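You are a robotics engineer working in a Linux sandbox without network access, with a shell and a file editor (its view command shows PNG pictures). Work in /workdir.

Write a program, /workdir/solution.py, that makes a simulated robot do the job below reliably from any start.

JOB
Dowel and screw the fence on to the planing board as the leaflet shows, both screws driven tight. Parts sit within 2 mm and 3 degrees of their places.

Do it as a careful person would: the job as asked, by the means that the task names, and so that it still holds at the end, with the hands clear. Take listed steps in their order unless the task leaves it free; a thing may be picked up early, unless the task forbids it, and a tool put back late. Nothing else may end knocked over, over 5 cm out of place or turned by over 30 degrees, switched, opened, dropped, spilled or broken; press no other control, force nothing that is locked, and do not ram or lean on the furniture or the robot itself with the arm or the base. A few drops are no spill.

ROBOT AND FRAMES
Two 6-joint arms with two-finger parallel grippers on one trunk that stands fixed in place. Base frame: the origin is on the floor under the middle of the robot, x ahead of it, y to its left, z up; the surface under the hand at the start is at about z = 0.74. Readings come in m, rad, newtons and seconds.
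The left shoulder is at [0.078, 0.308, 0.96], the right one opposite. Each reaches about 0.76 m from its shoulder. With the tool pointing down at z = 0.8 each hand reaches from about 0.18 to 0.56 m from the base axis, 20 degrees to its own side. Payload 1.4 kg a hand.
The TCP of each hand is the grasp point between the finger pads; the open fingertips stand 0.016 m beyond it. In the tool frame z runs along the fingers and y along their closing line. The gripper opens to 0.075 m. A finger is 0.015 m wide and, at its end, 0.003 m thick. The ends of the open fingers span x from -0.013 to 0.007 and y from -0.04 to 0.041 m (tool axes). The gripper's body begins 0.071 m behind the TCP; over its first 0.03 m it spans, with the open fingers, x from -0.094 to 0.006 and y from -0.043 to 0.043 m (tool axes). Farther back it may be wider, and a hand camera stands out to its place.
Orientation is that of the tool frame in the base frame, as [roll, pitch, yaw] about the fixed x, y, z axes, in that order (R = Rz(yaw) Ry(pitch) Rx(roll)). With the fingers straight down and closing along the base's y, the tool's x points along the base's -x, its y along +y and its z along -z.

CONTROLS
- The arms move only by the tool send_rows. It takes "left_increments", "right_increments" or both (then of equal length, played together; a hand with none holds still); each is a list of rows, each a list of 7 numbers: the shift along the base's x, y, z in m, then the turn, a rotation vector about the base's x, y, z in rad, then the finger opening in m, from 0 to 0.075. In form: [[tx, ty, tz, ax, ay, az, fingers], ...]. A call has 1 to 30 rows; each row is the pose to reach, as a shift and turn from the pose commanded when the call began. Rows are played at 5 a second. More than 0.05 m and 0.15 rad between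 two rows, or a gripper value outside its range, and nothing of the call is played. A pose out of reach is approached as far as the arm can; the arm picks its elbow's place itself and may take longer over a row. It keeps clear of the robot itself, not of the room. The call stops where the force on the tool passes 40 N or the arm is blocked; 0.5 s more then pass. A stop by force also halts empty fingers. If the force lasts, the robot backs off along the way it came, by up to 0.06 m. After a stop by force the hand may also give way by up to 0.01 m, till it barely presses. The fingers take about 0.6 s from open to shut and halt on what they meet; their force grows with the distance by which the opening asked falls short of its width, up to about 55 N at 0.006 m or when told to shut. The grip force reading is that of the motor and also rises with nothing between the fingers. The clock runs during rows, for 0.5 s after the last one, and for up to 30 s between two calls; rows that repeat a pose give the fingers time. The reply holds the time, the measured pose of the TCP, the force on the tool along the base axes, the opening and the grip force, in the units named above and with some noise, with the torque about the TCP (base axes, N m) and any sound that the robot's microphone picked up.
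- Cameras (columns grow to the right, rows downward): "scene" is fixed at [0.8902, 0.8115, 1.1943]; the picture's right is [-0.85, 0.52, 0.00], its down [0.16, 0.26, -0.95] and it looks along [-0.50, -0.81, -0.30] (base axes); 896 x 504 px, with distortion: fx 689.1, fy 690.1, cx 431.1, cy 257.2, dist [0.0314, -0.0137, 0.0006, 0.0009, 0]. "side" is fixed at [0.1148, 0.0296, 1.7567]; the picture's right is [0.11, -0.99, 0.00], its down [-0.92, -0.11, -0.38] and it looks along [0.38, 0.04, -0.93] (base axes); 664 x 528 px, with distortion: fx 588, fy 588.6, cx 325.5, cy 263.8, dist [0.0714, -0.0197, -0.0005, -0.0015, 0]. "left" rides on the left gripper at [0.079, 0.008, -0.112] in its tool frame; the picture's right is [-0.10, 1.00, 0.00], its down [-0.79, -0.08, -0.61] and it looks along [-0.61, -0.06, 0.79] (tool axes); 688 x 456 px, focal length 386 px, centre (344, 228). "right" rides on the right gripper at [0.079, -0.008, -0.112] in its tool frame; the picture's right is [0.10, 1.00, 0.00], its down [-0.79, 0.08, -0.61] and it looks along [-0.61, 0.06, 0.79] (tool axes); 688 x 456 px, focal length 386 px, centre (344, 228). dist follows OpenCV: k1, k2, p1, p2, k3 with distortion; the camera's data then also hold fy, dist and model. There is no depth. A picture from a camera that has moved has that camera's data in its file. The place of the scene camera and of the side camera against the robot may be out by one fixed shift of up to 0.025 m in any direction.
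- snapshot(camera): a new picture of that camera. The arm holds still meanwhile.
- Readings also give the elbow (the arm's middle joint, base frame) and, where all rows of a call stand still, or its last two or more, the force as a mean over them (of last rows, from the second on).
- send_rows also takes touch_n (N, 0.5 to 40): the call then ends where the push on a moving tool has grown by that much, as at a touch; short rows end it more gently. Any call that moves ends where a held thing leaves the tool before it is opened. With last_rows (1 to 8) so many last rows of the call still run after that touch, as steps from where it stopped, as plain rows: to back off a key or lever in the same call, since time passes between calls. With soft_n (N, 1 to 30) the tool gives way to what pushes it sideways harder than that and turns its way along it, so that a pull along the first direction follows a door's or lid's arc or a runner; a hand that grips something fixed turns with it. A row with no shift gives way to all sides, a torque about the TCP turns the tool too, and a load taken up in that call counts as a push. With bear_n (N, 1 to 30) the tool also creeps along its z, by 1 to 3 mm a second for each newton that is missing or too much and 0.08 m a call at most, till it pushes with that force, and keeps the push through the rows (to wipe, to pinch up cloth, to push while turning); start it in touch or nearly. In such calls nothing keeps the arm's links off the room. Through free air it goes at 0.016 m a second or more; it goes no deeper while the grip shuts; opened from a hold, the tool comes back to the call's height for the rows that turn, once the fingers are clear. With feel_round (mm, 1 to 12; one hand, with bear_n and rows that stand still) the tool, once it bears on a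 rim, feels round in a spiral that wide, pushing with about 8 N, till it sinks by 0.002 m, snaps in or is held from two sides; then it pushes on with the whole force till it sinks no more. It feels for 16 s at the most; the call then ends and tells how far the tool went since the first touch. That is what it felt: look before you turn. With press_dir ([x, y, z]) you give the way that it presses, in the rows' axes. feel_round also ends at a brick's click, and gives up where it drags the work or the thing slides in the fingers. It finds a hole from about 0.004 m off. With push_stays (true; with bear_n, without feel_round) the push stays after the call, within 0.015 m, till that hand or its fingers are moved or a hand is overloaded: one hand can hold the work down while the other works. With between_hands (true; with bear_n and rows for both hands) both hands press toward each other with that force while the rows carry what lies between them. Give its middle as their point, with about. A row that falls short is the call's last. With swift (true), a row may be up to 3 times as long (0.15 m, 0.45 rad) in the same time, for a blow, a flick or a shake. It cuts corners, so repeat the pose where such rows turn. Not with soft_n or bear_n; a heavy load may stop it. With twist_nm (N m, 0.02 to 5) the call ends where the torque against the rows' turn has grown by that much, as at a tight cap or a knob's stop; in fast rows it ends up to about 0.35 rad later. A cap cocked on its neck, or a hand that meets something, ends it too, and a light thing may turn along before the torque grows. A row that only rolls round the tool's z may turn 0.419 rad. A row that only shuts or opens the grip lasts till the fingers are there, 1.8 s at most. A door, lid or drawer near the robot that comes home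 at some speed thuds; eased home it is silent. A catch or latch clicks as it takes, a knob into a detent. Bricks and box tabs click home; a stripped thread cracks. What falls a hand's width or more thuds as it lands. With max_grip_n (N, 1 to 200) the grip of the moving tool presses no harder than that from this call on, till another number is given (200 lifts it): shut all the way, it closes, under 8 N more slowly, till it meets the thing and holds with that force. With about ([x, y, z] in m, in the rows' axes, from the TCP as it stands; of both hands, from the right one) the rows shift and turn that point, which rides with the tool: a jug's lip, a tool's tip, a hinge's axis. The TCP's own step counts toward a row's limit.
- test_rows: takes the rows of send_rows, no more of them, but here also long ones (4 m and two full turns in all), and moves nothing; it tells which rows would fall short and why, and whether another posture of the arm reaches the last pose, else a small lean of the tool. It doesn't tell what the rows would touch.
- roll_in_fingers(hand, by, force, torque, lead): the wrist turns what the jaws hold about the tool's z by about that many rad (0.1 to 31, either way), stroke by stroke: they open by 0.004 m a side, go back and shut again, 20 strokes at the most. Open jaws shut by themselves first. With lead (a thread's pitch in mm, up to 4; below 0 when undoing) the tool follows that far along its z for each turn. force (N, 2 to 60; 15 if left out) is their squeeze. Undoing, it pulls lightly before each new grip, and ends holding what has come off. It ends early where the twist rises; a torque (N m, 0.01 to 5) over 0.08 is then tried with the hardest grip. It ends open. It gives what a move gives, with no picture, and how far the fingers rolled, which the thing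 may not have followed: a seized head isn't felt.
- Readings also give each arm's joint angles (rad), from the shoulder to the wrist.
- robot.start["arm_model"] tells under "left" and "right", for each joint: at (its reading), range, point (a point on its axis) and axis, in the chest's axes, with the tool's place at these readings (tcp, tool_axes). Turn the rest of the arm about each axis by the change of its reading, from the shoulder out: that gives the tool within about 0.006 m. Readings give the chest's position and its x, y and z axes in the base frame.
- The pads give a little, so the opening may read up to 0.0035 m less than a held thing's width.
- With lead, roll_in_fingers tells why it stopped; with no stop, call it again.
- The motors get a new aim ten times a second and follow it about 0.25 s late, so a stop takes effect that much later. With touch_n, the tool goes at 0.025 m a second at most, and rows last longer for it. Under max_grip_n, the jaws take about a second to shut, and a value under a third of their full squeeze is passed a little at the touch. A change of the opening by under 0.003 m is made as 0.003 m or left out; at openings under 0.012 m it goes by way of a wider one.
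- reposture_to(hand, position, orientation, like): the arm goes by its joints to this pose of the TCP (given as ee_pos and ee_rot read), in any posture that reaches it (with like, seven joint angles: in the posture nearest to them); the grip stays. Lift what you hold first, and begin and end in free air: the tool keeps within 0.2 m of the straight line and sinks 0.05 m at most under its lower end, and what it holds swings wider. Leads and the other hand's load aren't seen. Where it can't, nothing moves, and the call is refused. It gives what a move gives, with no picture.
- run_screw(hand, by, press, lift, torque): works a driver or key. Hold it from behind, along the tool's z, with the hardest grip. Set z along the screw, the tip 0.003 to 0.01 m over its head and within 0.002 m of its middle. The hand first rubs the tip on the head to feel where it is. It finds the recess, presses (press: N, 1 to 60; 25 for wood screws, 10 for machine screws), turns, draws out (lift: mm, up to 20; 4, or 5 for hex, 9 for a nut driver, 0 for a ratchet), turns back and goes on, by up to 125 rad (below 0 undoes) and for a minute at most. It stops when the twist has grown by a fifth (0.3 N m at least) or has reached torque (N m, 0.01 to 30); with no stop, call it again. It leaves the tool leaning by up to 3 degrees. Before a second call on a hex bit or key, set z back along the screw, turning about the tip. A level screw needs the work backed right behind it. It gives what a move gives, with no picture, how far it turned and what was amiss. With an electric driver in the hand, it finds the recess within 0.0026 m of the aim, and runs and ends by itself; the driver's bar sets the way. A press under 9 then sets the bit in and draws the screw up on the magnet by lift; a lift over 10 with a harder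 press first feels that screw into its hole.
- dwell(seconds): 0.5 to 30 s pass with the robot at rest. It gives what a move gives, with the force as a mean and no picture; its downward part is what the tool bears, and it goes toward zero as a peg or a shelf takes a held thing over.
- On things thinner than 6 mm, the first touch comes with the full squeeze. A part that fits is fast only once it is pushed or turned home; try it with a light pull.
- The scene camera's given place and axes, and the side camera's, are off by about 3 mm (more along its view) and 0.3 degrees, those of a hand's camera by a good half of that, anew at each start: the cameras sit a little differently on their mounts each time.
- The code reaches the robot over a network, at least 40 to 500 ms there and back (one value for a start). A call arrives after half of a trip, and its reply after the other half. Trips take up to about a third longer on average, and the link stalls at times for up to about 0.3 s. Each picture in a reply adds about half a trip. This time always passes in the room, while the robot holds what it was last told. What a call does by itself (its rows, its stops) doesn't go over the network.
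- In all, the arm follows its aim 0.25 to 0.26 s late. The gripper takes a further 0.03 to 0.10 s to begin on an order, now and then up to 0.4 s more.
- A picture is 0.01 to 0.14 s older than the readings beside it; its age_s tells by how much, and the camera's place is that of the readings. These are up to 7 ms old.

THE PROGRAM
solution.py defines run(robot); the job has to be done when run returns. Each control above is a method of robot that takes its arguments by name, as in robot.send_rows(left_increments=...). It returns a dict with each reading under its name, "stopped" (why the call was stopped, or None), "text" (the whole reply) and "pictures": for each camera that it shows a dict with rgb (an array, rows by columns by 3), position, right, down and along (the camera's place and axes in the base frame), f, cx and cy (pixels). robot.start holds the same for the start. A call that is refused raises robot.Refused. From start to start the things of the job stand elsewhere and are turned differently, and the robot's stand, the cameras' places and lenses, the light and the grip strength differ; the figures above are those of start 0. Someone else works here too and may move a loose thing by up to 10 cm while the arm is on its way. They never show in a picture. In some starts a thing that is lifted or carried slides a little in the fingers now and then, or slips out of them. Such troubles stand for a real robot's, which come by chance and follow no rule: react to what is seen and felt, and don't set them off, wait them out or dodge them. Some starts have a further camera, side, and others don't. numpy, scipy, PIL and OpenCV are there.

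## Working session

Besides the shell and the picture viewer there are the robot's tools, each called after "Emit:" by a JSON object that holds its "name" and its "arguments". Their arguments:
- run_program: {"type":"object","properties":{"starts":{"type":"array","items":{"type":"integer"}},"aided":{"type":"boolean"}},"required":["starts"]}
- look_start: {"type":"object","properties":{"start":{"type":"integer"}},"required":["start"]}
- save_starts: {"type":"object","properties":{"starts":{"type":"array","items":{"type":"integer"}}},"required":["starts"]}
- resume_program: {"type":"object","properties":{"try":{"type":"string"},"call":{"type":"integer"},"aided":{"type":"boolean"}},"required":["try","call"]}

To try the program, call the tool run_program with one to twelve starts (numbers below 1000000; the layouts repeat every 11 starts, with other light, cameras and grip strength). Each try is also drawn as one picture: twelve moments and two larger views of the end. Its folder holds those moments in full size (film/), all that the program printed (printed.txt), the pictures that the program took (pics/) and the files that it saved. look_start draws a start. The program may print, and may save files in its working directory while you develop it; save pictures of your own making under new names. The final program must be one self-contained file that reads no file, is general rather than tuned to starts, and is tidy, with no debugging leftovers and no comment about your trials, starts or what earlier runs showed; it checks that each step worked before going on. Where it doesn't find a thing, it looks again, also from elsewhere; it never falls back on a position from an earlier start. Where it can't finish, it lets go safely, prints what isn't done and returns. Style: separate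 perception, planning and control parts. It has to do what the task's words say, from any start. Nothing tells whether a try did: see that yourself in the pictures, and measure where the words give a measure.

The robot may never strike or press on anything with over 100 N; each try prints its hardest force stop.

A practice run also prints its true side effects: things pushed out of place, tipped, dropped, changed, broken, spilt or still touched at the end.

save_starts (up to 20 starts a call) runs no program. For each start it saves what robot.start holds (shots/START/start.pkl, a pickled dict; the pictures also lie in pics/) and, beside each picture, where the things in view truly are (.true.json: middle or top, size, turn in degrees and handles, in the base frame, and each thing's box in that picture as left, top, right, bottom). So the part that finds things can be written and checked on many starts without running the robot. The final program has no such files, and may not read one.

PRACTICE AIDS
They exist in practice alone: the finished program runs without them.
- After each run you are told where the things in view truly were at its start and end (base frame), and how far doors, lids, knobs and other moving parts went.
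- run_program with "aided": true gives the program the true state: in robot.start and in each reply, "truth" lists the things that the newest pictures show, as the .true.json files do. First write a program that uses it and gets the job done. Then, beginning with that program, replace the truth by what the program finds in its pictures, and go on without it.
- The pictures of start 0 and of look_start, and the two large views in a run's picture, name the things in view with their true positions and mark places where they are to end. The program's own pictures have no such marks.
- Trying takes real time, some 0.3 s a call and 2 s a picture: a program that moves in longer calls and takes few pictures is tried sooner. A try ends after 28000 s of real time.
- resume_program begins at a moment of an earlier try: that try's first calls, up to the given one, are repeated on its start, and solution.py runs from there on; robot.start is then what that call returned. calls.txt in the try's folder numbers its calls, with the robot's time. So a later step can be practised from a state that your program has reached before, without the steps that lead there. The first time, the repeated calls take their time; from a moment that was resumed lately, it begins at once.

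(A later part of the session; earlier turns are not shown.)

```bash
cd /workdir; cat src/22_things.py
```

```text
# =============================================================================
# Perception: the things of the job
# =============================================================================

# Each box has its frame's origin under its middle; a dowel's is in its middle, with x along it.
BED_SIZE = np.array([0.19, 0.26, 0.024])
BED_STEP, BED_REBATE = -0.045, 0.016
BED_TOP = TABLE + BED_SIZE[2]
FENCE_SIZE = np.array([0.14, 0.04, 0.022])
FENCE_SEAT = pose(place=(0.025, -0.085, BED_SIZE[2]))
SCREW_HOLES = np.array([(-0.020, 0, FENCE_SIZE[2]), (0.020, 0, FENCE_SIZE[2])])
DOWEL_HOLES = apply(FENCE_SEAT, [(-0.053, 0, 0), (0.053, 0, 0)])
DOWEL_RADIUS, DOWEL_LENGTH, DOWEL_PROUD = 0.004, 0.030, 0.014
DOWEL_SIZE = np.array([DOWEL_LENGTH, 2 * DOWEL_RADIUS, 2 * DOWEL_RADIUS])
DOWEL_SKIN = np.array([(x * DOWEL_LENGTH, DOWEL_RADIUS * np.cos(a), DOWEL_RADIUS * np.sin(a))
                       for x in (-0.49, 0.49) for a in np.arange(12) * np.pi / 6])
STAND_SIZE = np.array([0.12, 0.03, 0.032])
STAND_HEADS = np.array([(0.015, 0, 0.041), (0.045, 0, 0.041)])
HEAD_RADIUS, THREAD_RADIUS, SCREW_BELOW = 0.004, 0.0015, 0.032
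BLOCK_SIZE = np.array([0.19, 0.07, 0.07])
BLOCK_BIT = np.array([-0.0425, 0.0, 0.006])
# The driver's frame has its origin in the bit's tip and z up its shaft.
SHAFT_RADIUS, BIT_RADIUS, DRIVER_GRIP, DRIVER_WEIGHT = 0.003, 0.0023, 0.150, 3.2
DRIVER_SKIN = np.array([(radius * np.cos(a), radius * np.sin(a), z) for a in np.arange(4) * np.pi / 2
                        for z, radius in ((0, 0), (0.04, 0.003), (0.09, 0.02), (0.13, 0.025), (0.17, 0.025), (0.22, 0.025))])
RECESS = 0.003
PANEL = Shape()
PANEL.face((-0.0213, -0.013, 0.126), (-0.0213, 0.013, 0.190), (-1, 0, 0), 0.0012)
PANEL.sharp = False


def bed_shape():
    shape = Shape()
    x, y, z = BED_SIZE * (0.5, 0.5, 1)
    shape.face((BED_STEP, -y, z), (x, y, z), UP)
    shape.face((-x, -y, BED_REBATE), (BED_STEP, y, BED_REBATE), UP, skip=[(1, 0, 0)])
    for sign in (-1, 1):
        shape.edge((sign * x, -y, 0), (sign * x, y, 0), (sign, 0, 0), -UP, 0.01)
        shape.edge((-x, sign * y, 0), (x, sign * y, 0), (0, sign, 0), -UP, 0.01)
    for centre in DOWEL_HOLES:
        shape.hole(centre, DOWEL_RADIUS)
    for centre in apply(FENCE_SEAT, SCREW_HOLES * (1, 1, 0)):
        shape.hole(centre, 0.00135, 6)
    return shape


def corners(frame, size):
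    return apply(frame, np.array(list(itertools.product((-0.5, 0.5), (-0.5, 0.5), (0, 1)))) * size)


def box_skin(size):
    """Points over a box's foot and top."""
    return np.mgrid[-0.5:0.5:7j, -0.5:0.5:2j, 0:1:2j].reshape(3, -1).T * size


def outside_box(frame, size, points):
    """How far the nearest of the points is outside a box; below zero if it is inside."""
    return np.max(np.abs(apply(inverse(frame), points) - UP * size[2] / 2) - size / 2, 1).min()


def flattened(frame, height=TABLE):
    return flat_pose(*frame[:2, 3], yaw_of(frame), height)


def share_of(view, mask, points, least=0.3):
    """How much of the points that the view shows lies on the mask; None if it shows too few."""
    pixels = view.project(points)
    shown = view.shows(pixels)
    return float(sample(mask.astype(np.float32), pixels[shown]).mean()) if shown.mean() > least else None


class Box:
    """A box-like thing, and how to find it in views."""

    def __init__(self, name, size, shape, colour, least):
        self.name, self.size, self.shape, self.colour, self.least = name, size, shape, colour, least

    def top(self, frame):
        grid = np.mgrid[-0.4:0.4:9j, -0.3:0.3:3j, 1:1:1j].reshape(3, -1).T
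        return apply(frame, grid * self.size)

    def votes(self, view):
        """The pixels that speak for it (1) and against it (-1)."""
        return 1.0 * view.timber - view.bench

    def plausible(self, view, frame):
        return (share_of(view, getattr(view, self.colour), self.top(frame), 0.1) or 0) > 0.45

    def recognised(self, view, frame):
        """Whether a view tells it from other things."""
        return self.plausible(view, frame)

    def spot(self, view, frame, shift=0.003, turn=2 * DEG, doubt=1.0, covered=None):
        """Its fit near a pose, or None."""
        fit = locate(view, self.shape, frame, lying(view, frame, shift, turn, doubt), view.timber, self.votes(view), covered)
        return fit if fit.share > self.least and fit.matched > 35 and self.plausible(view, fit.world) else None

    def guesses(self, views):
        found = search_box(views, lambda view: 1.0 * view.wood - view.bare, self.size, 3)
        return [frame @ pose(rot_z(turn)) for frame in found for turn in (0, np.pi)]

    def search(self, views, doubt=2.0):
        """Its best fit anywhere, or None."""
        fits = []
        for frame in self.guesses(views):
            shown = [view for view in views if self.recognised(view, frame)]
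            for view in sorted(shown, key=lambda view: -self._sight(view, frame))[:2]:
                fit = self.spot(view, frame, 0.006, 4 * DEG, doubt)
                if fit and self.recognised(view, fit.world):
                    fits.append(fit)
        return max(fits, key=lambda fit: fit.score, default=None)

    def _sight(self, view, frame):
        ray = frame[:3, 3] - view.camera[:3, 3]
        return view.shows(view.project(apply(frame, self.shape.points))).mean() ** 2 * -ray[2] / norm(ray) ** 1.5


class Fence(Box):
    """It lies on the bench or on the bed; after a fall it may also be propped up on an edge."""

    def guesses(self, views):
        return [frame for height in (TABLE, BED_TOP) for frame in search_box(views, self.votes, self.size, 2, height)]

    def spot(self, view, frame, shift=0.003, turn=2 * DEG, doubt=1.0, covered=None):
        level = super().spot(view, frame, shift, turn, doubt, covered)
        if level and level.share > 0.85:
            return level
        fits = [level] if level else []
        lever = adjoint(inverse(view.tool) @ frame @ pose(place=UP * self.size[2] / 2))
        loose = lever @ spread(shift + 0.003, (10 * DEG, 6 * DEG, turn + 2 * DEG)) @ lever.T
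        for tip in [np.eye(3)] + [rot(sign * angle * DEG) for rot, angle in ((rot_y, 15), (rot_x, 30)) for sign in (-1, 1)]:
            fit = locate(view, self.shape, frame @ turn_about(UP * self.size[2] / 2, tip), loose, view.timber, self.votes(view))
            if fit.share > 0.72 and fit.matched > 45 and self.plausible(view, fit.world) and self._at_rest(fit.world):
                fit.score *= 0.85
                fits.append(fit)
        return max(fits, key=lambda fit: fit.score, default=None)

    def _at_rest(self, frame):
        return frame[2, 2] > 0.6 and TABLE - 0.006 < corners(frame, self.size)[:, 2].min() < BED_TOP + 0.02

    def held(self, view, expected):
        """Its fit between the fingers, or None."""
        fit = locate(view, self.shape, view.tool @ expected, spread((0.004, 0.001, 0.004), (1 * DEG, 4 * DEG, 1 * DEG)),
                     view.timber, self.votes(view))
        return fit if fit.share > self.least and fit.matched > 25 else None

    def votes(self, view):
        return 1.0 * view.walnut - (view.bare | (view.wood & (view.light > 0.3)))


class Stand(Box):
    """The screws' stand. Other parts have its size, so it is known by the heads that it still holds."""

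    def recognised(self, view, frame):
        return self.plausible(view, frame) and any(find_head(view, head) is not None for head in apply(frame, STAND_HEADS))

    def guesses(self, views):
        found = search_box(views, lambda view: 1.0 * (view.timber | view.steel) - view.bare, self.size, 40)
        return [frame @ pose(rot_z(turn)) for frame in found for turn in (0, np.pi)]


class Block(Box):
    """The tool block, known by the green body of the electric driver, which stands in its nearer hole."""

    def guesses(self, views):
        evidence = sum(Plan.warp(view, 2.0 * view.green - ~view.hidden, TABLE + height)
                       for view in views for height in (0.13, 0.16, 0.19, 0.215))
        evidence = ndimage.uniform_filter(evidence, 15)
        if evidence.max() < 1.5:
            return []
        place = Plan.places(np.unravel_index(np.argmax(evidence), evidence.shape))
        frames = [flat_pose(*place, yaw) @ pose(place=-BLOCK_BIT * (1, 1, 0)) for yaw in np.arange(-72, 73, 6) * DEG]
        tops = sum(Plan.warp(view, view.wood * 1.0 - 2 * view.bench, TABLE + self.size[2]) for view in views)
        best = max(frames, key=lambda frame: tops[Plan.footprint(frame, self.size)].sum())
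        return [best @ pose(place=(along, 0, 0)) for along in (0, -0.03, 0.03, -0.06, -0.09)]


BED = Box("bed", BED_SIZE, bed_shape(), "wood", 0.8)
FENCE = Fence("fence", FENCE_SIZE, Shape.box(FENCE_SIZE, [(x, 0.004) for x in SCREW_HOLES[:, 0]]), "walnut", 0.55)
STAND = Stand("stand", STAND_SIZE, Shape.box(STAND_SIZE, [(-0.045, 0.004), (-0.015, 0.004)]), "timber", 0.55)
BLOCK = Block("block", BLOCK_SIZE, Shape.box(BLOCK_SIZE, pitch=0.006), "timber", 0.5)


def find_fingertips(views):
    """The pixel of the shut fingers' apex; they are what stays dark from view to view."""
    left, top = np.round(views[0].project_held(FINGERTIP)).astype(int) - (25, 18)
    patch = np.max([view.rgb[top:top + 50, left:left + 50, 0] for view in views], 0)
    dark, light = np.percentile(patch[40:], 10), np.median(patch[:6])
    cover = np.clip((light - patch) / (light - dark + 1e-6), 0, 1)
    solid = cover > 0.6
    rows = np.flatnonzero(solid.sum(1) >= 3)
    if light < 1.6 * dark or not len(rows) or not 6 < rows[0] < 32 or solid[rows[0] + 3].sum() > 18:
        return None
    return np.array([left + np.nonzero(solid[rows[0] + 1:rows[0] + 5])[1].mean(), top + rows[0] - 0.5])


def find_head(view, near, within=0.007):
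    """The middle of a screw's head near a point and at its height, or None."""
    cell = 0.0005
    span = int((within + 2 * HEAD_RADIUS) / cell)
    grid = np.stack(np.mgrid[-span:span + 1, -span:span + 1], -1) * cell
    pixels = view.project(near + np.pad(grid, ((0, 0), (0, 0), (0, 1))))
    if view.shows(pixels[span - 10:span + 11, span - 10:span + 11]).mean() < 0.9:
        return None
    radius = np.linalg.norm(grid, axis=-1)
    disc, ring = radius < HEAD_RADIUS, (radius > 1.3 * HEAD_RADIUS) & (radius < 1.9 * HEAD_RADIUS)
    grey = sample(grow(view.steel, 1) * np.clip((view.blue - 0.02) / 0.18, 0, 1), pixels)
    score = cv2.filter2D(grey, -1, disc / disc.sum() - ring / ring.sum())
    score[radius > within] = 0
    if score.max() < 0.4:
        return None
    best = score > 0.9 * score.max()
    return near + np.r_[grid[best].mean(0), 0]


def fit_dowel(view, frame, shift, turn, on_bench):
    """The fit of a dowel that lies near a pose."""
    shape = Shape.rod(apply(inverse(frame), view.camera[:3, 3]), DOWEL_RADIUS, DOWEL_LENGTH)
    masks = (~view.bench, ~view.timber) if on_bench else (~view.gripper, None)
    return fit_shape(view, shape, inverse(view.tool) @ frame, lying(view, frame, shift, turn, 0.05), *masks, reaches=(4, 3, 2, 2))


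def dowels_on_bench(view):
    """Fits of the small wooden things on the bench that have a dowel's size."""
    height = TABLE + DOWEL_RADIUS
    count, labels, stats, _ = cv2.connectedComponentsWithStats(view.timber.astype(np.uint8))
    fits = []
    for label in range(1, count):
        if not 40 < stats[label, cv2.CC_STAT_AREA] < 6000:
            continue
        blob = labels == label
        around = grow(blob, 5) & ~grow(blob, 2)
        pixels = np.argwhere(blob)[:, ::-1].astype(float)
        if view.bench[around].mean() < 0.6 or not view.shows(pixels).all():
            continue
        points = view.on_level(pixels, height)
        if np.ptp(points, axis=0).max() > 0.07:
            continue
        middle = points.mean(0)
        for axis in np.linalg.svd(points - middle, full_matrices=False)[2][:2]:
            fit = fit_dowel(view, flat_pose(*middle[:2], np.arctan2(axis[1], axis[0]), height), 0.003, 15 * DEG, True)
            outline = view.outline(view.project(apply(fit.world, DOWEL_SKIN)))
            fit.overlap = (outline & blob).sum() / (outline | blob).sum()
            if fit.overlap > 0.62 and fit.share > 0.5:
                fits.append(fit)
                break
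    return fits


def dowel_on_bed(view, bed, taken):
    """The fit of a dowel that lies on the bed, or None. Wood on wood shows only by its shading."""
    cell = 0.001
    half = (BED_SIZE[:2] / 2 / cell).astype(int)
    grid = np.stack(np.mgrid[-half[0]:half[0] + 1, -half[1]:half[1] + 1], -1) * cell
    level = np.where(grid[..., :1] < BED_STEP, BED_REBATE, BED_SIZE[2]) + DOWEL_RADIUS
    pixels = view.project(apply(bed, np.concatenate([grid, level], -1)))
    usable = view.shows(pixels) & (sample(view.timber.astype(np.float32), pixels) > 0.5)
    for hole in taken:
        usable &= np.linalg.norm(grid - hole[:2], axis=-1) > 0.014
    flat = sample(view.rgb, pixels)
    flat[~usable] = np.median(flat[usable], 0) if usable.any() else 0
    flat = flat.astype(np.uint8)
    odd = np.abs(np.log((flat + 4.0) / (cv2.medianBlur(flat, 25) + 4.0))).mean(-1)
    odd = (np.minimum(odd, 0.2) * usable).astype(np.float32)
    near = np.stack(np.mgrid[-26:27, -26:27], -1) * cell
    yaws, scores = np.arange(0, 180, 10) * DEG, []
    for yaw in yaws:
        along, across = np.abs(near @ rot_z(yaw)[:2, :2]).transpose(2, 0, 1)
        inner = (along < 0.015) & (across < 0.004)
        ends, sides = (along > 0.018) & (along < 0.026) & (across < 0.004), (along < 0.015) & (np.abs(across - 0.01) < 0.003)
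        scores.append(cv2.filter2D(odd, -1, inner / inner.sum() - 0.7 * ends / ends.sum() - 0.7 * sides / sides.sum()))
    best, turn = np.max(scores, 0), np.argmax(scores, 0)
    peaks = np.argwhere((best == ndimage.maximum_filter(best, 15)) & (best > 0.03))
    fits = []
    for peak in sorted(map(tuple, peaks), key=lambda peak: -best[peak])[:3]:
        guess = bed @ flat_pose(*grid[peak], yaws[turn[peak]], level[peak][0])
        fits += [fit_dowel(view, guess @ pose(place=(x, y, 0)), 0.002, 6 * DEG, False)
                 for x in (-0.002, 0.002) for y in (-0.0015, 0, 0.0015)]
    return max((fit for fit in fits if fit.share > 0.6 and fit.matched > 20), key=lambda fit: fit.score, default=None)


def held_dowel(view, expected):
    """A dowel's pose in the tool frame, seen end on between the fingers and over the bench; None if it sits askew."""
    cell, span, face = 0.0001, 130, 0.00285
    across = np.array([0.0, 1.0, 0.0])
    axes = np.array([np.cross(expected[:3, 0], across), across])
    grid = np.stack(np.mgrid[-span:span + 1, -60:61], -1) * cell
    pixels = view.project_held(apply(expected, (-DOWEL_LENGTH / 2, 0, 0)) + grid @ axes)
    radius = np.linalg.norm(np.mgrid[-40:41, -40:41] * cell, axis=0)
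    inner, outer = np.abs(radius - face + 0.0004) < 0.0004, np.abs(radius - face - 0.0004) < 0.0004
    score = cv2.filter2D(np.sqrt(sample(view.rgb[..., 0].copy(), pixels) / 255), -1, inner / inner.sum() - outer / outer.sum())
    score[:, :40] = score[:, -40:] = 0
    row, column = np.unravel_index(np.argmax(score), score.shape)
    labels, _ = ndimage.label(sample(view.red, pixels[:, column - 15:column + 16]).mean(1) > 0.17)
    extent = np.sum(labels == labels[row]) * cell
    note("held", mm(extent), mm(grid[row, column]), round(float(score.max()), 3))
    if not labels[row] or not 0.0055 < extent < 0.0098:
        return None
    return shifted(expected, grid[row, column] @ axes)


def held_driver(view, expected):
    """The driver's pose in the tool frame, from the black panel on its green body; None if that doesn't show."""
    dark = (view.red > -0.15) & (view.light < -0.1)
    slide = spread((0.008, 0.0015, 0.008), (0.7 * DEG, 4 * DEG, 0.7 * DEG))
    fits = (fit_shape(view, PANEL, expected @ pose(place=-UP * sunk), slide, dark, view.green, (24, 12, 5, 3, 2))
            for sunk in (0, 0.01, -0.01, 0.02))
    foot = np.linspace((-0.0213, -0.01, 0.126), (-0.0213, 0.01, 0.126), 9)
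    for fit in fits:
        sides = [share_of(view, mask, apply(fit.world, foot + UP * step)) or 0 for mask, step in ((dark, 0.0015), (view.green, -0.0015))]
        if fit.matched > 45 and min(sides) > 0.7:
            return fit
    return None


def across(view, point):
    """The level direction across the line of sight to a point."""
    return unit(np.cross(UP, point - view.camera[:3, 3]))


def rod_evidence(view, driver, low, high, radius, offsets):
    """For each offset across the line of sight, the evidence of a rod between two heights on the driver's axis."""
    axis = apply(driver, np.outer(np.arange(low, high, 0.001), UP))
    pixels = view.project(axis[:, None] + offsets[:, None] * across(view, driver[:3, 3]))
    shown, cell = view.shows(pixels), offsets[1] - offsets[0]
    colour = ndimage.uniform_filter1d(np.log(sample(view.rgb, pixels) + 12), 5, axis=0)
    step = np.linalg.norm(ndimage.gaussian_filter1d(colour, 0.0003 / cell, axis=1, order=1), axis=-1) / cell
    edges = shown * step / (step + 90)
    sides, beyond = ([ndimage.shift(edges, (0, sign * round(reach / cell)), order=0) for sign in (-1, 1)]
                     for reach in (radius, radius + 0.0022))
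    return (np.sqrt(sides[0] * sides[1]) - 0.2 * (beyond[0] + beyond[1])).sum(0) / np.maximum(shown.sum(0), len(axis) / 2)


def find_shaft(view, driver):
    """How far across the line of sight the bit is from where it is expected, or None. Bare steel shows by its edges."""
    offsets = np.linspace(-0.02, 0.02, 201)
    upper, middle, bit = (rod_evidence(view, driver, *part, offsets) for part in
                          ((0.045, 0.083, SHAFT_RADIUS), (0.019, 0.045, SHAFT_RADIUS), (0.006, 0.017, BIT_RADIUS)))
    whole = (0.4 * upper + 0.4 * middle + 0.2 * bit) * (np.abs(offsets) < 0.014)
    note("shaft", round(whole.max(), 2))
    if whole.max() < 0.3:
        return None
    lower = (0.15 * upper + 0.55 * middle + 0.3 * bit) * (np.abs(offsets - offsets[np.argmax(whole)]) < 0.003)
    return np.average(offsets, weights=np.maximum(lower - 0.8 * lower.max(), 0))


def screw_on_bit(view, driver, offset):
    """Whether a screw hangs on the bit, which shows at that offset."""
    evidence = rod_evidence(view, driver, -0.030, -0.008, THREAD_RADIUS, offset + np.linspace(-0.01, 0.01, 101))[35:66].max()
    note("screw on bit", round(evidence, 2))
    return evidence > 0.48
```

```bash
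cd /workdir; cat src/24_scene.py src/30_plan.py
```

```text
class Scene:
    """What is known of the bench: where the things are, and how high the rest stands."""

    LEVELS = (0.036, 0.024, 0.012, 0.0)
    UNSEEN = 0.048

    def __init__(self, calibration):
        self.calibration = calibration
        self.frames = {}
        self.dowels = []
        self.filled = []
        self.driver_home = True
        self.clutter = np.full(Plan.SHAPE, self.UNSEEN, np.float32)
        self.green = np.zeros(Plan.SHAPE, bool)

    def __getitem__(self, box):
        return self.frames.get(box.name)

    def need(self, box):
        if self[box] is None:
            raise Trouble(f"the {box.name} has not been found")
        return self[box]

    def place(self, box, frame):
        """Notes where a box lies; it is no longer part of the clutter."""
        level = flattened(frame, BED_TOP if box is FENCE and self.over_bed(frame[:3, 3]) else TABLE)
        propped = box is FENCE and np.any(np.greater(gap(frame, level), (0.007, 5 * DEG)))
        self.frames[box.name] = frame if propped else level
        self.clutter[Plan.footprint(frame, box.size + 0.014)] = 0

    def over_bed(self, point):
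        return self[BED] is not None and bool(np.all(np.abs(apply(inverse(self[BED]), point)[:2]) < BED_SIZE[:2] / 2))

    def bed_points(self):
        """Points over the bed and over the strip before it."""
        grid = np.mgrid[-0.8:0.5:4j, -0.5:0.5:4j, 1:1:1j].reshape(3, -1).T
        return apply(self[BED], grid * BED_SIZE)

    def sight_bed(self, view, covered=None):
        """The bed's pose as a near view shows it."""
        fit = BED.spot(view, self[BED], covered=covered)
        if fit is None:
            raise Trouble("the bed is no longer where it was")
        note("bed", fit.matched, fit.expected, mm(fit.world[:3, 3] - self[BED][:3, 3]), dg(difference(fit.world, self[BED])[3:]))
        self.place(BED, fit.world)
        return fit.world

    def forget_dowel(self, dowel):
        self.dowels = [other for other in self.dowels if other is not dowel]

    def sight_dowel(self, view, dowel):
        """A loose dowel's pose as a near view shows it."""
        fits = [fit for fit in dowels_on_bench(view) if gap(fit.world, dowel)[0] < 0.015]
        fit = fits[0] if fits else fit_dowel(view, dowel, 0.003, 5 * DEG, not self.over_bed(dowel[:3, 3]))
        if fit.share < 0.4:
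            if (share_of(view, view.bench, apply(dowel, DOWEL_SKIN / 2)) or 0) > 0.5:
                raise Trouble("the dowel is no longer where it was")
            return dowel
        seen = flat_pose(*fit.world[:2, 3], yaw_of(dowel) + wrap(yaw_of(fit.world) - yaw_of(dowel), np.pi), dowel[2, 3])
        self.forget_dowel(dowel)
        self.dowels.append(seen)
        return seen

    def sight_dowel_on_bed(self, view, bed):
        """The pose of a dowel that lies on the bed, from a view and the bed's fit in it; or None."""
        self.dowels = [other for other in self.dowels if not self.over_bed(other[:3, 3])]
        fit = dowel_on_bed(view, bed.world, DOWEL_HOLES)
        if fit is None:
            return None
        local = inverse(bed.world) @ fit.world
        level = BED_REBATE if local[0, 3] < BED_STEP else BED_SIZE[2]
        self.dowels.append(self[BED] @ flattened(local, level + DOWEL_RADIUS))
        note("on bed", mm(local[:3, 3]), dg(yaw_of(local)), round(fit.share, 2))
        return self.dowels[-1]

    def carve(self, view):
        """Where the bench shows, nothing stands in the line of sight."""
        bare = ~grow(~view.bare, 1)
        for level in self.LEVELS:
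            seen = Plan.warp(view, bare, TABLE + level) > 0.5
            self.clutter[seen] = np.minimum(self.clutter[seen], level)
        self.green |= Plan.warp(view, ~grow(~view.bench, 2), TABLE) > 0.5

    def bare_spots(self, near):
        """Points of the bench with only bench round them, the nearest first."""
        free = ~grow(~self.green | (self.heights() > 0), 7)
        spots = Plan.places(6 * np.argwhere(free[::6, ::6]))
        spots = np.c_[spots, np.full(len(spots), TABLE)]
        return spots[np.argsort(np.linalg.norm(spots - near, axis=1))]

    def calibrate(self, view):
        """Fits the bed in a view, if it shows well, and improves the calibration by it."""
        doubt = (8, 4, 3)[min(2, self.calibration.count(view.side))]
        fit = None
        if self[BED] is not None:
            if view.shows(view.project(apply(self[BED], BED.shape.points))).mean() < 0.3:
                return
            fit = BED.spot(view, self[BED], 0.001, 0.2 * DEG, doubt)
        fit = fit or BED.search([view], doubt)
        if fit and fit.share > 0.87:
            self.frames[BED.name] = self.calibration.add_bed(view, fit)

    def take_stock(self, views, boxes):
        """Looks for these boxes and for the loose dowels in the views of a survey. Gives the boxes that it didn't find."""
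        for view in views:
            view.update()
            self.carve(view)
        self.clutter[:np.argmax(self.green.sum(1) > 60)] = 0
        fits = {box: box.search(views) for box in boxes}
        for box, fit in fits.items():
            if fit:
                self.place(box, fit.world)
        if self[BED] is not None:
            self.place(BED, self[BED])
            self.dowels = self._loose_dowels(views)
        return [box for box, fit in fits.items() if not fit]

    def _loose_dowels(self, views):
        sightings = [(view, fit) for view in views for fit in dowels_on_bench(view)]
        sightings.sort(key=lambda pair: norm(pair[1].world[:3, 3] - pair[0].camera[:3, 3]) / pair[1].overlap ** 2)
        found = []
        for view, fit in sightings:
            frame = flattened(fit.world, TABLE + DOWEL_RADIUS)
            core = apply(frame, np.outer((-0.006, 0, 0.006), (1, 0, 0)))
            later = views[views.index(view) + 1:]
            gone = any((share_of(other, ~grow(~other.bench, 6), core) or 0) > 0.9 for other in later)
            if not gone and self._could_be_dowel(frame) and all(gap(frame, other)[0] > 0.015 for other in found):
                found.append(frame)
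        return found

    def _could_be_dowel(self, frame):
        place = frame[:3, 3]
        return place[0] < 0.8 and not self.over_bed(place) and self.clutter[self._cell(place)] < self.UNSEEN

    @staticmethod
    def _cell(point):
        return tuple(np.clip(np.round(Plan.cells(point)).astype(int), 0, np.array(Plan.SHAPE) - 1))

    def heights(self, without=None):
        """How high things stand over the bench, with some margin round them. One thing may be left out."""
        heights = cv2.morphologyEx(self.clutter, cv2.MORPH_OPEN, np.ones((5, 5), np.uint8))

        def stamp(frame, size, top):
            covered = Plan.footprint(frame, np.array([*size[:2], 0]))
            heights[covered] = np.maximum(heights[covered], top)

        for frame in self.dowels:
            if frame is not without:
                stamp(frame, DOWEL_SIZE, frame[2, 3] + DOWEL_RADIUS - TABLE)
        if self[BED] is not None:
            stamp(self[BED], BED_SIZE, BED_REBATE)
            stamp(self[BED] @ pose(place=((BED_SIZE[0] / 2 + BED_STEP) / 2, 0, 0)),
                  (BED_SIZE[0] / 2 - BED_STEP, BED_SIZE[1]), BED_SIZE[2])
            for hole in self.filled:
                stamp(self[BED] @ pose(place=DOWEL_HOLES[hole]), (0.008, 0.008), BED_SIZE[2] + DOWEL_LENGTH / 2)
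        for box, extra in ((FENCE, 0), (STAND, 0.009), (BLOCK, 0)):
            if self[box] is not None and box is not without:
                stamp(self[box], box.size, corners(self[box], box.size)[:, 2].max() - TABLE + extra)
        if self[BLOCK] is None:
            stamp(flat_pose(0.7, -0.35, 0), (0.4, 0.45), 0.24)
        else:
            stamp(self[BLOCK] @ pose(place=-BLOCK_BIT), (0.055, 0.055), 0.205)
            if self.driver_home and without is not BLOCK:
                stamp(self[BLOCK] @ pose(place=BLOCK_BIT), (0.07, 0.085), 0.235)
        return cv2.dilate(heights, cv2.getStructuringElement(cv2.MORPH_ELLIPSE, (5, 5)))


# =============================================================================
# Planning: room for the hands, routes, viewpoints and grips
# =============================================================================

@functools.lru_cache(maxsize=None)
def hand_points(opening):
    """Points on the hand's skin in the tool frame; all but the fingers' carry a margin."""
    points = []
    for z in (0.016, 0.012, 0.007, 0.0, -0.008, -0.016, -0.025, -0.034, -0.043, -0.052):
        thick, far = (np.interp(-z, -FINGER[:, 0], FINGER[:, k]) for k in (1, 2))
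        points += [(x, sign * (opening / 2 + y), z)
                   for x in (FINGER_NEAR, (FINGER_NEAR + far) / 2, far) for y in (0, thick) for sign in (-1, 1)]
    wide = max(0.052, opening / 2 + 0.03)
    points += itertools.product(np.linspace(-0.096, 0.01, 5), np.linspace(-wide, wide, 7), (PALM, -0.104))
    ball = unit([way for way in itertools.product((-1, 0, 1), repeat=3) if any(way)])
    points += list(CAMERA + 0.022 * ball) + [(x, 0, -0.1) for x in (0.03, 0.05)]
    return np.array(points)


class Space:
    """Tells how clear a hand and what it holds would be of the things on the bench, and of the other arm at its work."""

    ARMS_APART, ROBOT_FRONT, LIMB = 0.025, 0.135, 9

    def __init__(self, hand, heights, other=None):
        self.hand, self.calibration = hand, hand.calibration
        self.heights = heights
        self.wide = cv2.dilate(heights, cv2.getStructuringElement(cv2.MORPH_ELLIPSE, (37, 37)))
        self.others = np.zeros((1, 3)), np.zeros(1)
        if other:
            balls = [self._balls(other, raised(other.tool, height), other.asked, other.cargo) for height in (-0.04, 0, 0.03)]
            self.others = [np.concatenate(part) for part in zip(*balls)]

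    @staticmethod
    def _above(heights, points):
        cells = np.clip(np.round(Plan.cells(points)).astype(int), 0, np.array(Plan.SHAPE) - 1)
        return float(np.min(points[:, 2] - TABLE - heights[cells[:, 0], cells[:, 1]]))

    def _balls(self, hand, tool, opening, cargo):
        """Centres and radii that cover an arm. The first few cover it from the elbow to the palm, with the wrist's motor."""
        _, joints, axes = hand.arm.chain(hand.arm.joints(self.calibration.nominal(hand.side, tool)))
        limb = np.r_[np.linspace(joints[2], joints[3], 5), joints[4] + np.outer((0, 0.035, 0.068), axes[4]), apply(tool, [(-0.044, 0, -0.125)])]
        parts = np.r_[[(-0.044, 0, -0.075), (-0.012, 0, -0.03), (0, 0, 0.005), CAMERA], cargo[::4]]
        radii = np.r_[[0.05] * self.LIMB, 0.07, 0.03 + opening / 2, 0.015 + opening / 2, 0.025, np.full(len(cargo[::4]), 0.02)]
        return np.r_[limb, apply(tool, parts)], radii

    def clearance(self, tool, opening, cargo=np.zeros((0, 3))):
        centres, radii = self._balls(self.hand, tool, opening, cargo)
        apart = np.linalg.norm(centres[:, None] - self.others[0], axis=-1) - radii[:, None] - self.others[1]
        skin = apply(tool, np.r_[hand_points(round(opening, 3)), cargo])
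        return min(self._above(self.heights, skin), self._above(self.wide, centres[:self.LIMB]) - 0.05,
                   apart.min() - self.ARMS_APART, skin[:, 0].min() - self.ROBOT_FRONT)

    def room(self, tool):
        return self.calibration.room(self.hand.side, tool)

    def allows(self, tool, opening, room=0.004, hover=HOVER):
        """Whether the hand can come straight down to a pose at which it touches something."""
        return (min(self.room(tool), self.room(raised(tool, hover))) > room
                and min(self.clearance(raised(tool, height), opening) for height in (0, hover)) > -0.0015)

    def route(self, goal, opening):
        """A dense path to the goal, straight in the joints where that is clear and by detours where not; or None."""
        hand, arm = self.hand, self.hand.arm
        base = self.calibration.base(hand.side)
        opening = max(opening, hand.opening)

        def joints(tool):
            return np.clip(arm.joints(inverse(base) @ tool), arm.low + 0.04, arm.high - 0.04)

        ends = (hand.tool, goal)
        first, last = (arm.joints(inverse(base) @ tool) for tool in ends)
        spare = [self.clearance(tool, opening, hand.cargo) for tool in ends]
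        random = np.random.default_rng(0)
        ways = [[first, last]]
        for lifts in itertools.product((0, 0.03, 0.07), repeat=2):
            inner = [joints(raised(tool, lift)) for tool, lift in zip(ends, lifts)]
            ways.append([first, *inner, last])
            for _ in range(25):
                via = np.clip((inner[0] + inner[1]) / 2 + random.normal(0, 0.35, 6), arm.low + 0.1, arm.high - 0.1)
                via[2] = max(via[2], 0.5)
                ways.append([first, inner[0], via, inner[1], last])
        weights = np.array([3, 3, 2, 1, 1, 0.5])
        ways.sort(key=lambda way: np.linalg.norm(np.diff(way, axis=0) * weights, axis=1).sum())
        for way in ways:
            path = [base @ arm.forward(q) for a, b in zip(way, way[1:])
                    for q in np.linspace(a, b, 2 + int(norm((b - a) * weights) / 0.1))[1:]]
            if all(self.clearance(tool, opening, hand.cargo) > self._needed(tool, ends, spare) for tool in path):
                return path[:-1] + [goal]
        return None

    @staticmethod
    def _needed(tool, ends, spare):
        """The clearance wanted on the way; near its ends, no more than they have."""
        return min(0.022, *(own - 0.002 + 0.25 * max(0, gap(tool, end)[0] - 0.01) for end, own in zip(ends, spare)))

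    def bearing(self, point):
        """The direction from the arm's base to a point."""
        way = point - self.hand.arm.base
        return np.arctan2(way[1], way[0])

    def turn(self, tool):
        """How far to the left of the arm's own direction the fingers point."""
        return wrap(np.arctan2(tool[1, 2], tool[0, 2]) - self.bearing(tool[:3, 3]))

    def viewpoint(self, eye, points, distance, yaw, tilt, spots=((0, -0.33), (-0.5, -0.1), (0.5, -0.1), (-0.55, 0.2), (0.55, 0.2))):
        """A pose from which the camera sees the points, with about that yaw and tilt; or None. Eye is a view of its own."""
        middle, options = np.mean(points, 0), []
        for turn, lean, spot, farther in itertools.product(np.arange(-120, 121, 15) * DEG, np.arange(-35, 56, 10) * DEG,
                                                           spots, (1, 1.2, 1.5, 0.85)):
            rotation = aim(self.bearing(middle) + turn, lean)
            sight = eye.mount[:3, 3] + distance * farther * eye.mount[:3, :3] @ unit((*spot, 1))
            cost = abs(wrap(self.bearing(middle) + turn - yaw)) + 2 * abs(lean - tilt) + 1.5 * abs(farther - 1)
            options.append((cost, pose(rotation, middle - rotation @ sight)))
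        best = (np.inf, None)
        for cost, tool in sorted(options, key=lambda option: option[0]):
            if cost >= best[0]:
                break
            if self.room(tool) > 0.008 and self.clearance(tool, 0) > 0.02:
                hidden = 1 - eye.shows(eye.project_held(apply(inverse(tool), points)), border=15).mean()
                best = min(best, (cost + 4 * hidden, tool), key=lambda option: option[0])
        return best[1]

    def outlooks(self, eye, points, target):
        """Poses from which the camera sees the points from the side."""
        found = []
        for turn, lean, spot, distance in itertools.product(np.arange(-90, 91, 15) * DEG, np.arange(15, 56, 10) * DEG,
                                                            ((-0.45, -0.25), (0.45, -0.25)), (0.17, 0.2, 0.24, 0.28, 0.33, 0.39, 0.46)):
            rotation = aim(self.bearing(target) + turn, lean)
            ray = eye.mount[:3, :3] @ unit((*spot, 1))
            tool = pose(rotation, target - rotation @ (eye.mount[:3, 3] + distance * ray))
            if self.room(tool) > 0.008 and self.clearance(tool, 0) > 0.025:
                ray = rotation @ ray
                hidden = 1 - eye.shows(eye.project_held(apply(inverse(tool), points)), border=10).mean()
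                found.append(Outlook(tool, np.arctan2(ray[1], ray[0]), distance * (1 + 3 * hidden + 2 * abs(ray[2] + 0.6))))
        return found


Outlook = collections.namedtuple("Outlook", "tool way error")


def best_outlook(outlooks, partners):
    """The outlook that fixes a point best together with one of the partners."""
    (_, ways, errors), (_, other_ways, other_errors) = zip(*outlooks), zip(*partners)
    doubt = np.hypot.outer(errors, other_errors) / (np.abs(np.sin(np.subtract.outer(ways, other_ways))) + 1e-6)
    return outlooks[np.argmin(doubt.min(1) - 0.01 * np.array(errors))]


def pinch(rotation, point):
    """The tool's pose with its lowest fingertip corner at a point."""
    return pose(rotation, point - rotation @ lowest_corner(rotation))


def lowest_corner(rotation):
    return min((np.array([x, 0, 0.0168]) for x in (FINGER_NEAR, -0.002)), key=lambda corner: (rotation @ corner)[2])


class Grip:
    """A way to take a thing: the hand, the tool's pose, how wide it opens, and the opening's range when it holds."""

    def __init__(self, space, tool, opening, holding, cost=0.0, grounded=True):
        self.space, self.hand, self.tool = space, space.hand, tool
        self.opening, self.holding, self.cost, self.grounded = opening, holding, cost, grounded

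    def follow(self, before, after):
        """Moves the grip along with its thing."""
        self.tool = after @ inverse(before) @ self.tool
        if gap(before, after)[0] > 0.015 or self.space.room(self.tool) < -0.004:
            raise Trouble("a thing is no longer where it was")

    def feasible(self):
        return self.space.allows(self.tool, self.opening, 0.002)

    def rated(self):
        """Its cost, which rises toward the edge of the workspace."""
        return self.cost + 0.03 / (0.004 + max(0.0, self.space.room(self.tool)))


def ranked(grips):
    return (grip for grip in sorted(grips, key=Grip.rated) if grip.feasible())


def dowel_grips(spaces, dowel):
    """Grips that carry a dowel as it lies: across it, or by its ends. Leaning to one side lets the hand reach farther."""
    grips = []
    for space, quarter, tilt in itertools.product(spaces, range(4), (-25, 0, 15, 30, 40, 45, 49, 52, 54)):
        endwise = quarter % 2
        opening, holding = (0.046, (0.026, 0.033)) if endwise else (0.026, (0.004, 0.016))
        ways = [(0, 0, 0)] if endwise else itertools.product((0, -10, 10, -20, 20, -30, 30), (0, -12, 12, -20, 20), (0, 0.007))
        for skew, side, offset in ways:
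            rotation = aim(yaw_of(dowel) + (90 * quarter + skew) * DEG, tilt * DEG, side * DEG)
            ground = apply(dowel @ pose(rot_z(quarter * np.pi / 2)), (-offset, 0, abs(rotation[2, 1]) * opening / 2 - DOWEL_RADIUS))
            cost = 1.5 * endwise + abs(skew) / 12 + abs(side) / 9 + 100 * offset + abs(tilt - 25) / 25
            grips.append(Grip(space, pinch(rotation, ground), opening, holding, cost))
    return ranked(grips)


def upright_grips(space, dowel):
    """Grips that hold a dowel by its rear half, so that the camera sees it end on and the wrist can set it upright."""
    ground = dowel[:3, 3] - UP * DOWEL_RADIUS
    return ranked(Grip(space, pinch(aim(yaw_of(dowel) + half, tilt * DEG), ground), 0.024, (0.004, 0.0095), abs(tilt - 58))
                  for half in (0, np.pi) for tilt in (58, 56))


def centred(held):
    """A long thing's pose in the tool frame once the fingers have squared it up."""
    axis = int(abs(held[1, 1]) < abs(held[1, 0]))
    across = held[:3, 1 - axis]
    return pose(turn_between(across, np.array([0, np.sign(across[1]), 0])) @ held[:3, :3], held[:3, 3] * (1, 0, 1))


def dowel_places(bed):
    """Places on the bed from which a dowel can be taken with the camera hanging over the bed's near edge."""
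    return [bed @ flat_pose(-0.005, y, turn * DEG, BED_SIZE[2] + DOWEL_RADIUS)
            for turn in (0, 15, -15, 30, -30) for y in (0.03, 0.06, 0.0, 0.09)]


def roomiest(space, tools, opening, hover):
    """Of the poses that are allowed, the one farthest inside the workspace."""
    rooms = [min(space.room(tool), space.room(raised(tool, hover))) for tool in tools]
    for index in np.argsort(rooms)[::-1]:
        if space.allows(raised(tools[index], 0.003), opening, 0.004, hover):
            return tools[index]
    raise Trouble(f"the {space.hand.side} hand can't get there")


def upright_over(space, held, mouth):
    """The tool's pose with the held dowel upright and its end on a point."""
    standing = [pose(rot_z(yaw) @ rot_y(np.pi / 2), mouth + UP * DOWEL_LENGTH / 2) for yaw in np.arange(0, 360, 5) * DEG]
    return roomiest(space, [frame @ inverse(held) for frame in standing], 0.026, 0.025)


def fingertips_on(space, point, proud):
    """The tool's pose with the shut fingers' end on a point, leaning so that the push goes through the wrist."""
    for turn, tilt in itertools.product(np.array([0, -20, 20, -45, 45]) * DEG, np.r_[15:50:5, 10, 5, 0] * DEG):
        rotation = aim(space.bearing(point) + turn, tilt)
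        tool = pose(rotation, point - rotation @ FINGER_END)
        if space.allows(raised(tool, proud), 0, 0.015, 0.02):
            return tool
    raise Trouble(f"the {space.hand.side} hand can't get there")


def swings_clear(space, fence, pivot, angle):
    """Whether the fence has room to swing about a point."""
    taken = (space.heights > fence[2, 3] - TABLE + 0.013) & ~Plan.footprint(fence, FENCE_SIZE + 0.01)
    return not any(taken[Plan.footprint(turn_about(pivot, rot_z(turn)) @ fence, FENCE_SIZE)].any()
                   for turn in np.linspace(0, angle, 4)[1:])


def fence_grips(spaces, fence):
    """Grips across the fence that will do to carry it. A skewed one swings it round as the fingers shut, so it needs room."""
    level, grips = fence[2, 2] > 0.999, []
    for half, offset, skew in itertools.product((0, np.pi), (0, 0.02, 0.035, 0.05, -0.02, -0.035), (0, -12, 12, -22, 22, -30, 30)):
        frame = fence @ pose(rot_z(half)) @ pose(place=(-offset, 0, 0))
        if skew and not (level and swings_clear(spaces[0], fence, frame[:3, 3], skew * DEG)):
            continue
        for space, tilt, height, opening in itertools.product(spaces, (-20, 0, 10, 20, 30, 38, 44, 48, 52, 56), (0, 0.007),
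                                                              (0.075,) if skew else (0.058, 0.05)):
            tool = frame @ pinch(aim(skew * DEG, tilt * DEG), np.array([0.008 * bool(skew), 0, height]))
            cost = 40 * abs(offset) + abs(tilt - 20) / 20 + abs(skew) / 10 + 100 * height + 0.6 * (opening < 0.055)
            if space.room(tool) > 0:
                grips.append(Grip(space, tool, opening, (0.035, 0.046), cost, grounded=level and not height))
    return ranked(grips)


def seating_grips(space, fence, seat):
    """Grips across the fence's middle, clear of its foot, with which the hand can also set it on its seat."""
    grips = []
    for half, tilt in itertools.product((0, np.pi), (0, 10, 20, 30)):
        tool = fence @ pinch(aim(half, tilt * DEG), UP * 0.005)
        if any(space.room(seat @ pose(rot_z(turn)) @ inverse(fence) @ raised(tool, 0.02)) > 0.012 for turn in (0, np.pi)):
            grips.append(Grip(space, tool, 0.058, (0.035, 0.043), abs(tilt - 10) / 20, grounded=False))
    return ranked(grips)


def awkwardness(spaces, fence):
    """How far the fence is from pointing at one of the arms, in rad."""
    return min(abs(wrap(yaw_of(fence) - space.bearing(fence[:3, 3]), np.pi)) for space in spaces)


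Nudge = collections.namedtuple("Nudge", "hand path outcome")


def fence_nudges(spaces, fence):
    """Pushes with the shut fingers against one end of the fence. It swings about a point beyond its middle, or about
    its other end where something is in the way there."""
    for end, side, swing in itertools.product((1, -1), (1, -1), (14, 26, 38)):
        angle = -end * side * swing * DEG
        pivots = apply(fence, np.outer((0.026, 0.05, 0.07), (-end, 0, 0)))
        pivot = next((pivot for pivot in pivots if swings_clear(spaces[0], fence, pivot, angle)), None)
        if pivot is not None and fence[2, 2] > 0.999:
            turns = [turn_about(pivot, rot_z(turn)) for turn in np.linspace(0, angle, 6)]
            yield from itertools.islice(pushes(spaces, fence, np.array([end * 0.06, side * FENCE_SIZE[1] / 2, 0.01]), turns), 1)


def pushes(spaces, fence, spot, motions, margin=0.005):
    """The ways to push a spot on the fence's side along with these motions, the plainest first."""
    point, outward = apply(fence, spot), np.sign(spot[1]) * fence[:3, 1]
    leans = itertools.product((0, -15, 15, -30, 30), (25, 35, 42, 48, 52, 55), (0, -15, 15, -28, 28))
    for (turn, tilt, side), space in itertools.product(sorted(leans, key=lambda lean: np.abs(lean).sum()), spaces):
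        rotation = aim(space.bearing(point) + turn * DEG, tilt * DEG, side * DEG)
        starts = (pinch(rotation, point + back * outward) for back in np.arange(margin, 0.035, 0.002))
        start = next((tool for tool in starts if space.room(tool) < 0
                      or outside_box(fence, FENCE_SIZE, apply(tool, hand_points(0))) > margin), None)
        if start is not None:
            contact = apply(start, lowest_corner(rotation)) - margin * outward
            path = [start] + [pinch(rotation, apply(motion, contact)) for motion in motions]
            if all(space.allows(tool, 0, 0.006) for tool in path):
                yield Nudge(space.hand, path, motions[-1] @ fence)


def fence_places(bed):
    return [bed @ flat_pose(0.025, y, turn * DEG, BED_SIZE[2])
            for turn in (0, 15, -15, 30, -30, 45, -45, 60, -60) for y in (0.04, 0.07)]


def both_ways(places):
    return [place @ pose(rot_z(turn)) for place in places for turn in (0, np.pi)]


def staging(grips, thing, places, onward):
    """The first grip that can put a thing at one of the places, from which there is a way onward; and that place."""
    places = both_ways([place for place in places if onward(place)])
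    for grip in grips:
        for place in places:
            if grip.space.allows(place @ inverse(centred(inverse(grip.tool) @ thing)), grip.opening, 0.012):
                return grip, place
    return None, None


def driver_grip(space, driver):
    """A grip on the driver's body from the side, since the wrist can't reach over it."""
    tool = pose(aim(yaw_of(driver), 62 * DEG), apply(driver, UP * DRIVER_GRIP))
    return Grip(space, tool, 0.075, (0.034, 0.047), grounded=False)


def bit_over(space, held, point, turn):
    """The tool's pose with the held driver upright and its bit on a point, the fingers turned from the arm by about that much."""
    tools = [pose(rot_z(yaw), point) @ inverse(held) for yaw in np.arange(0, 360, 5) * DEG]
    for tool in sorted(tools, key=lambda tool: abs(space.turn(tool) - turn)):
        if space.allows(tool, 0.042, 0.01, 0.05):
            return tool
    raise Trouble("the driver can't be brought there")


def upright(tool, held, point):
    """The pose nearest to the tool's that has the held driver upright and its bit on a point."""
    rotation = turn_between(tool[:3, :3] @ held[:3, 2], UP) @ tool[:3, :3]
    return pose(rotation, point - rotation @ held[:3, 3])
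```

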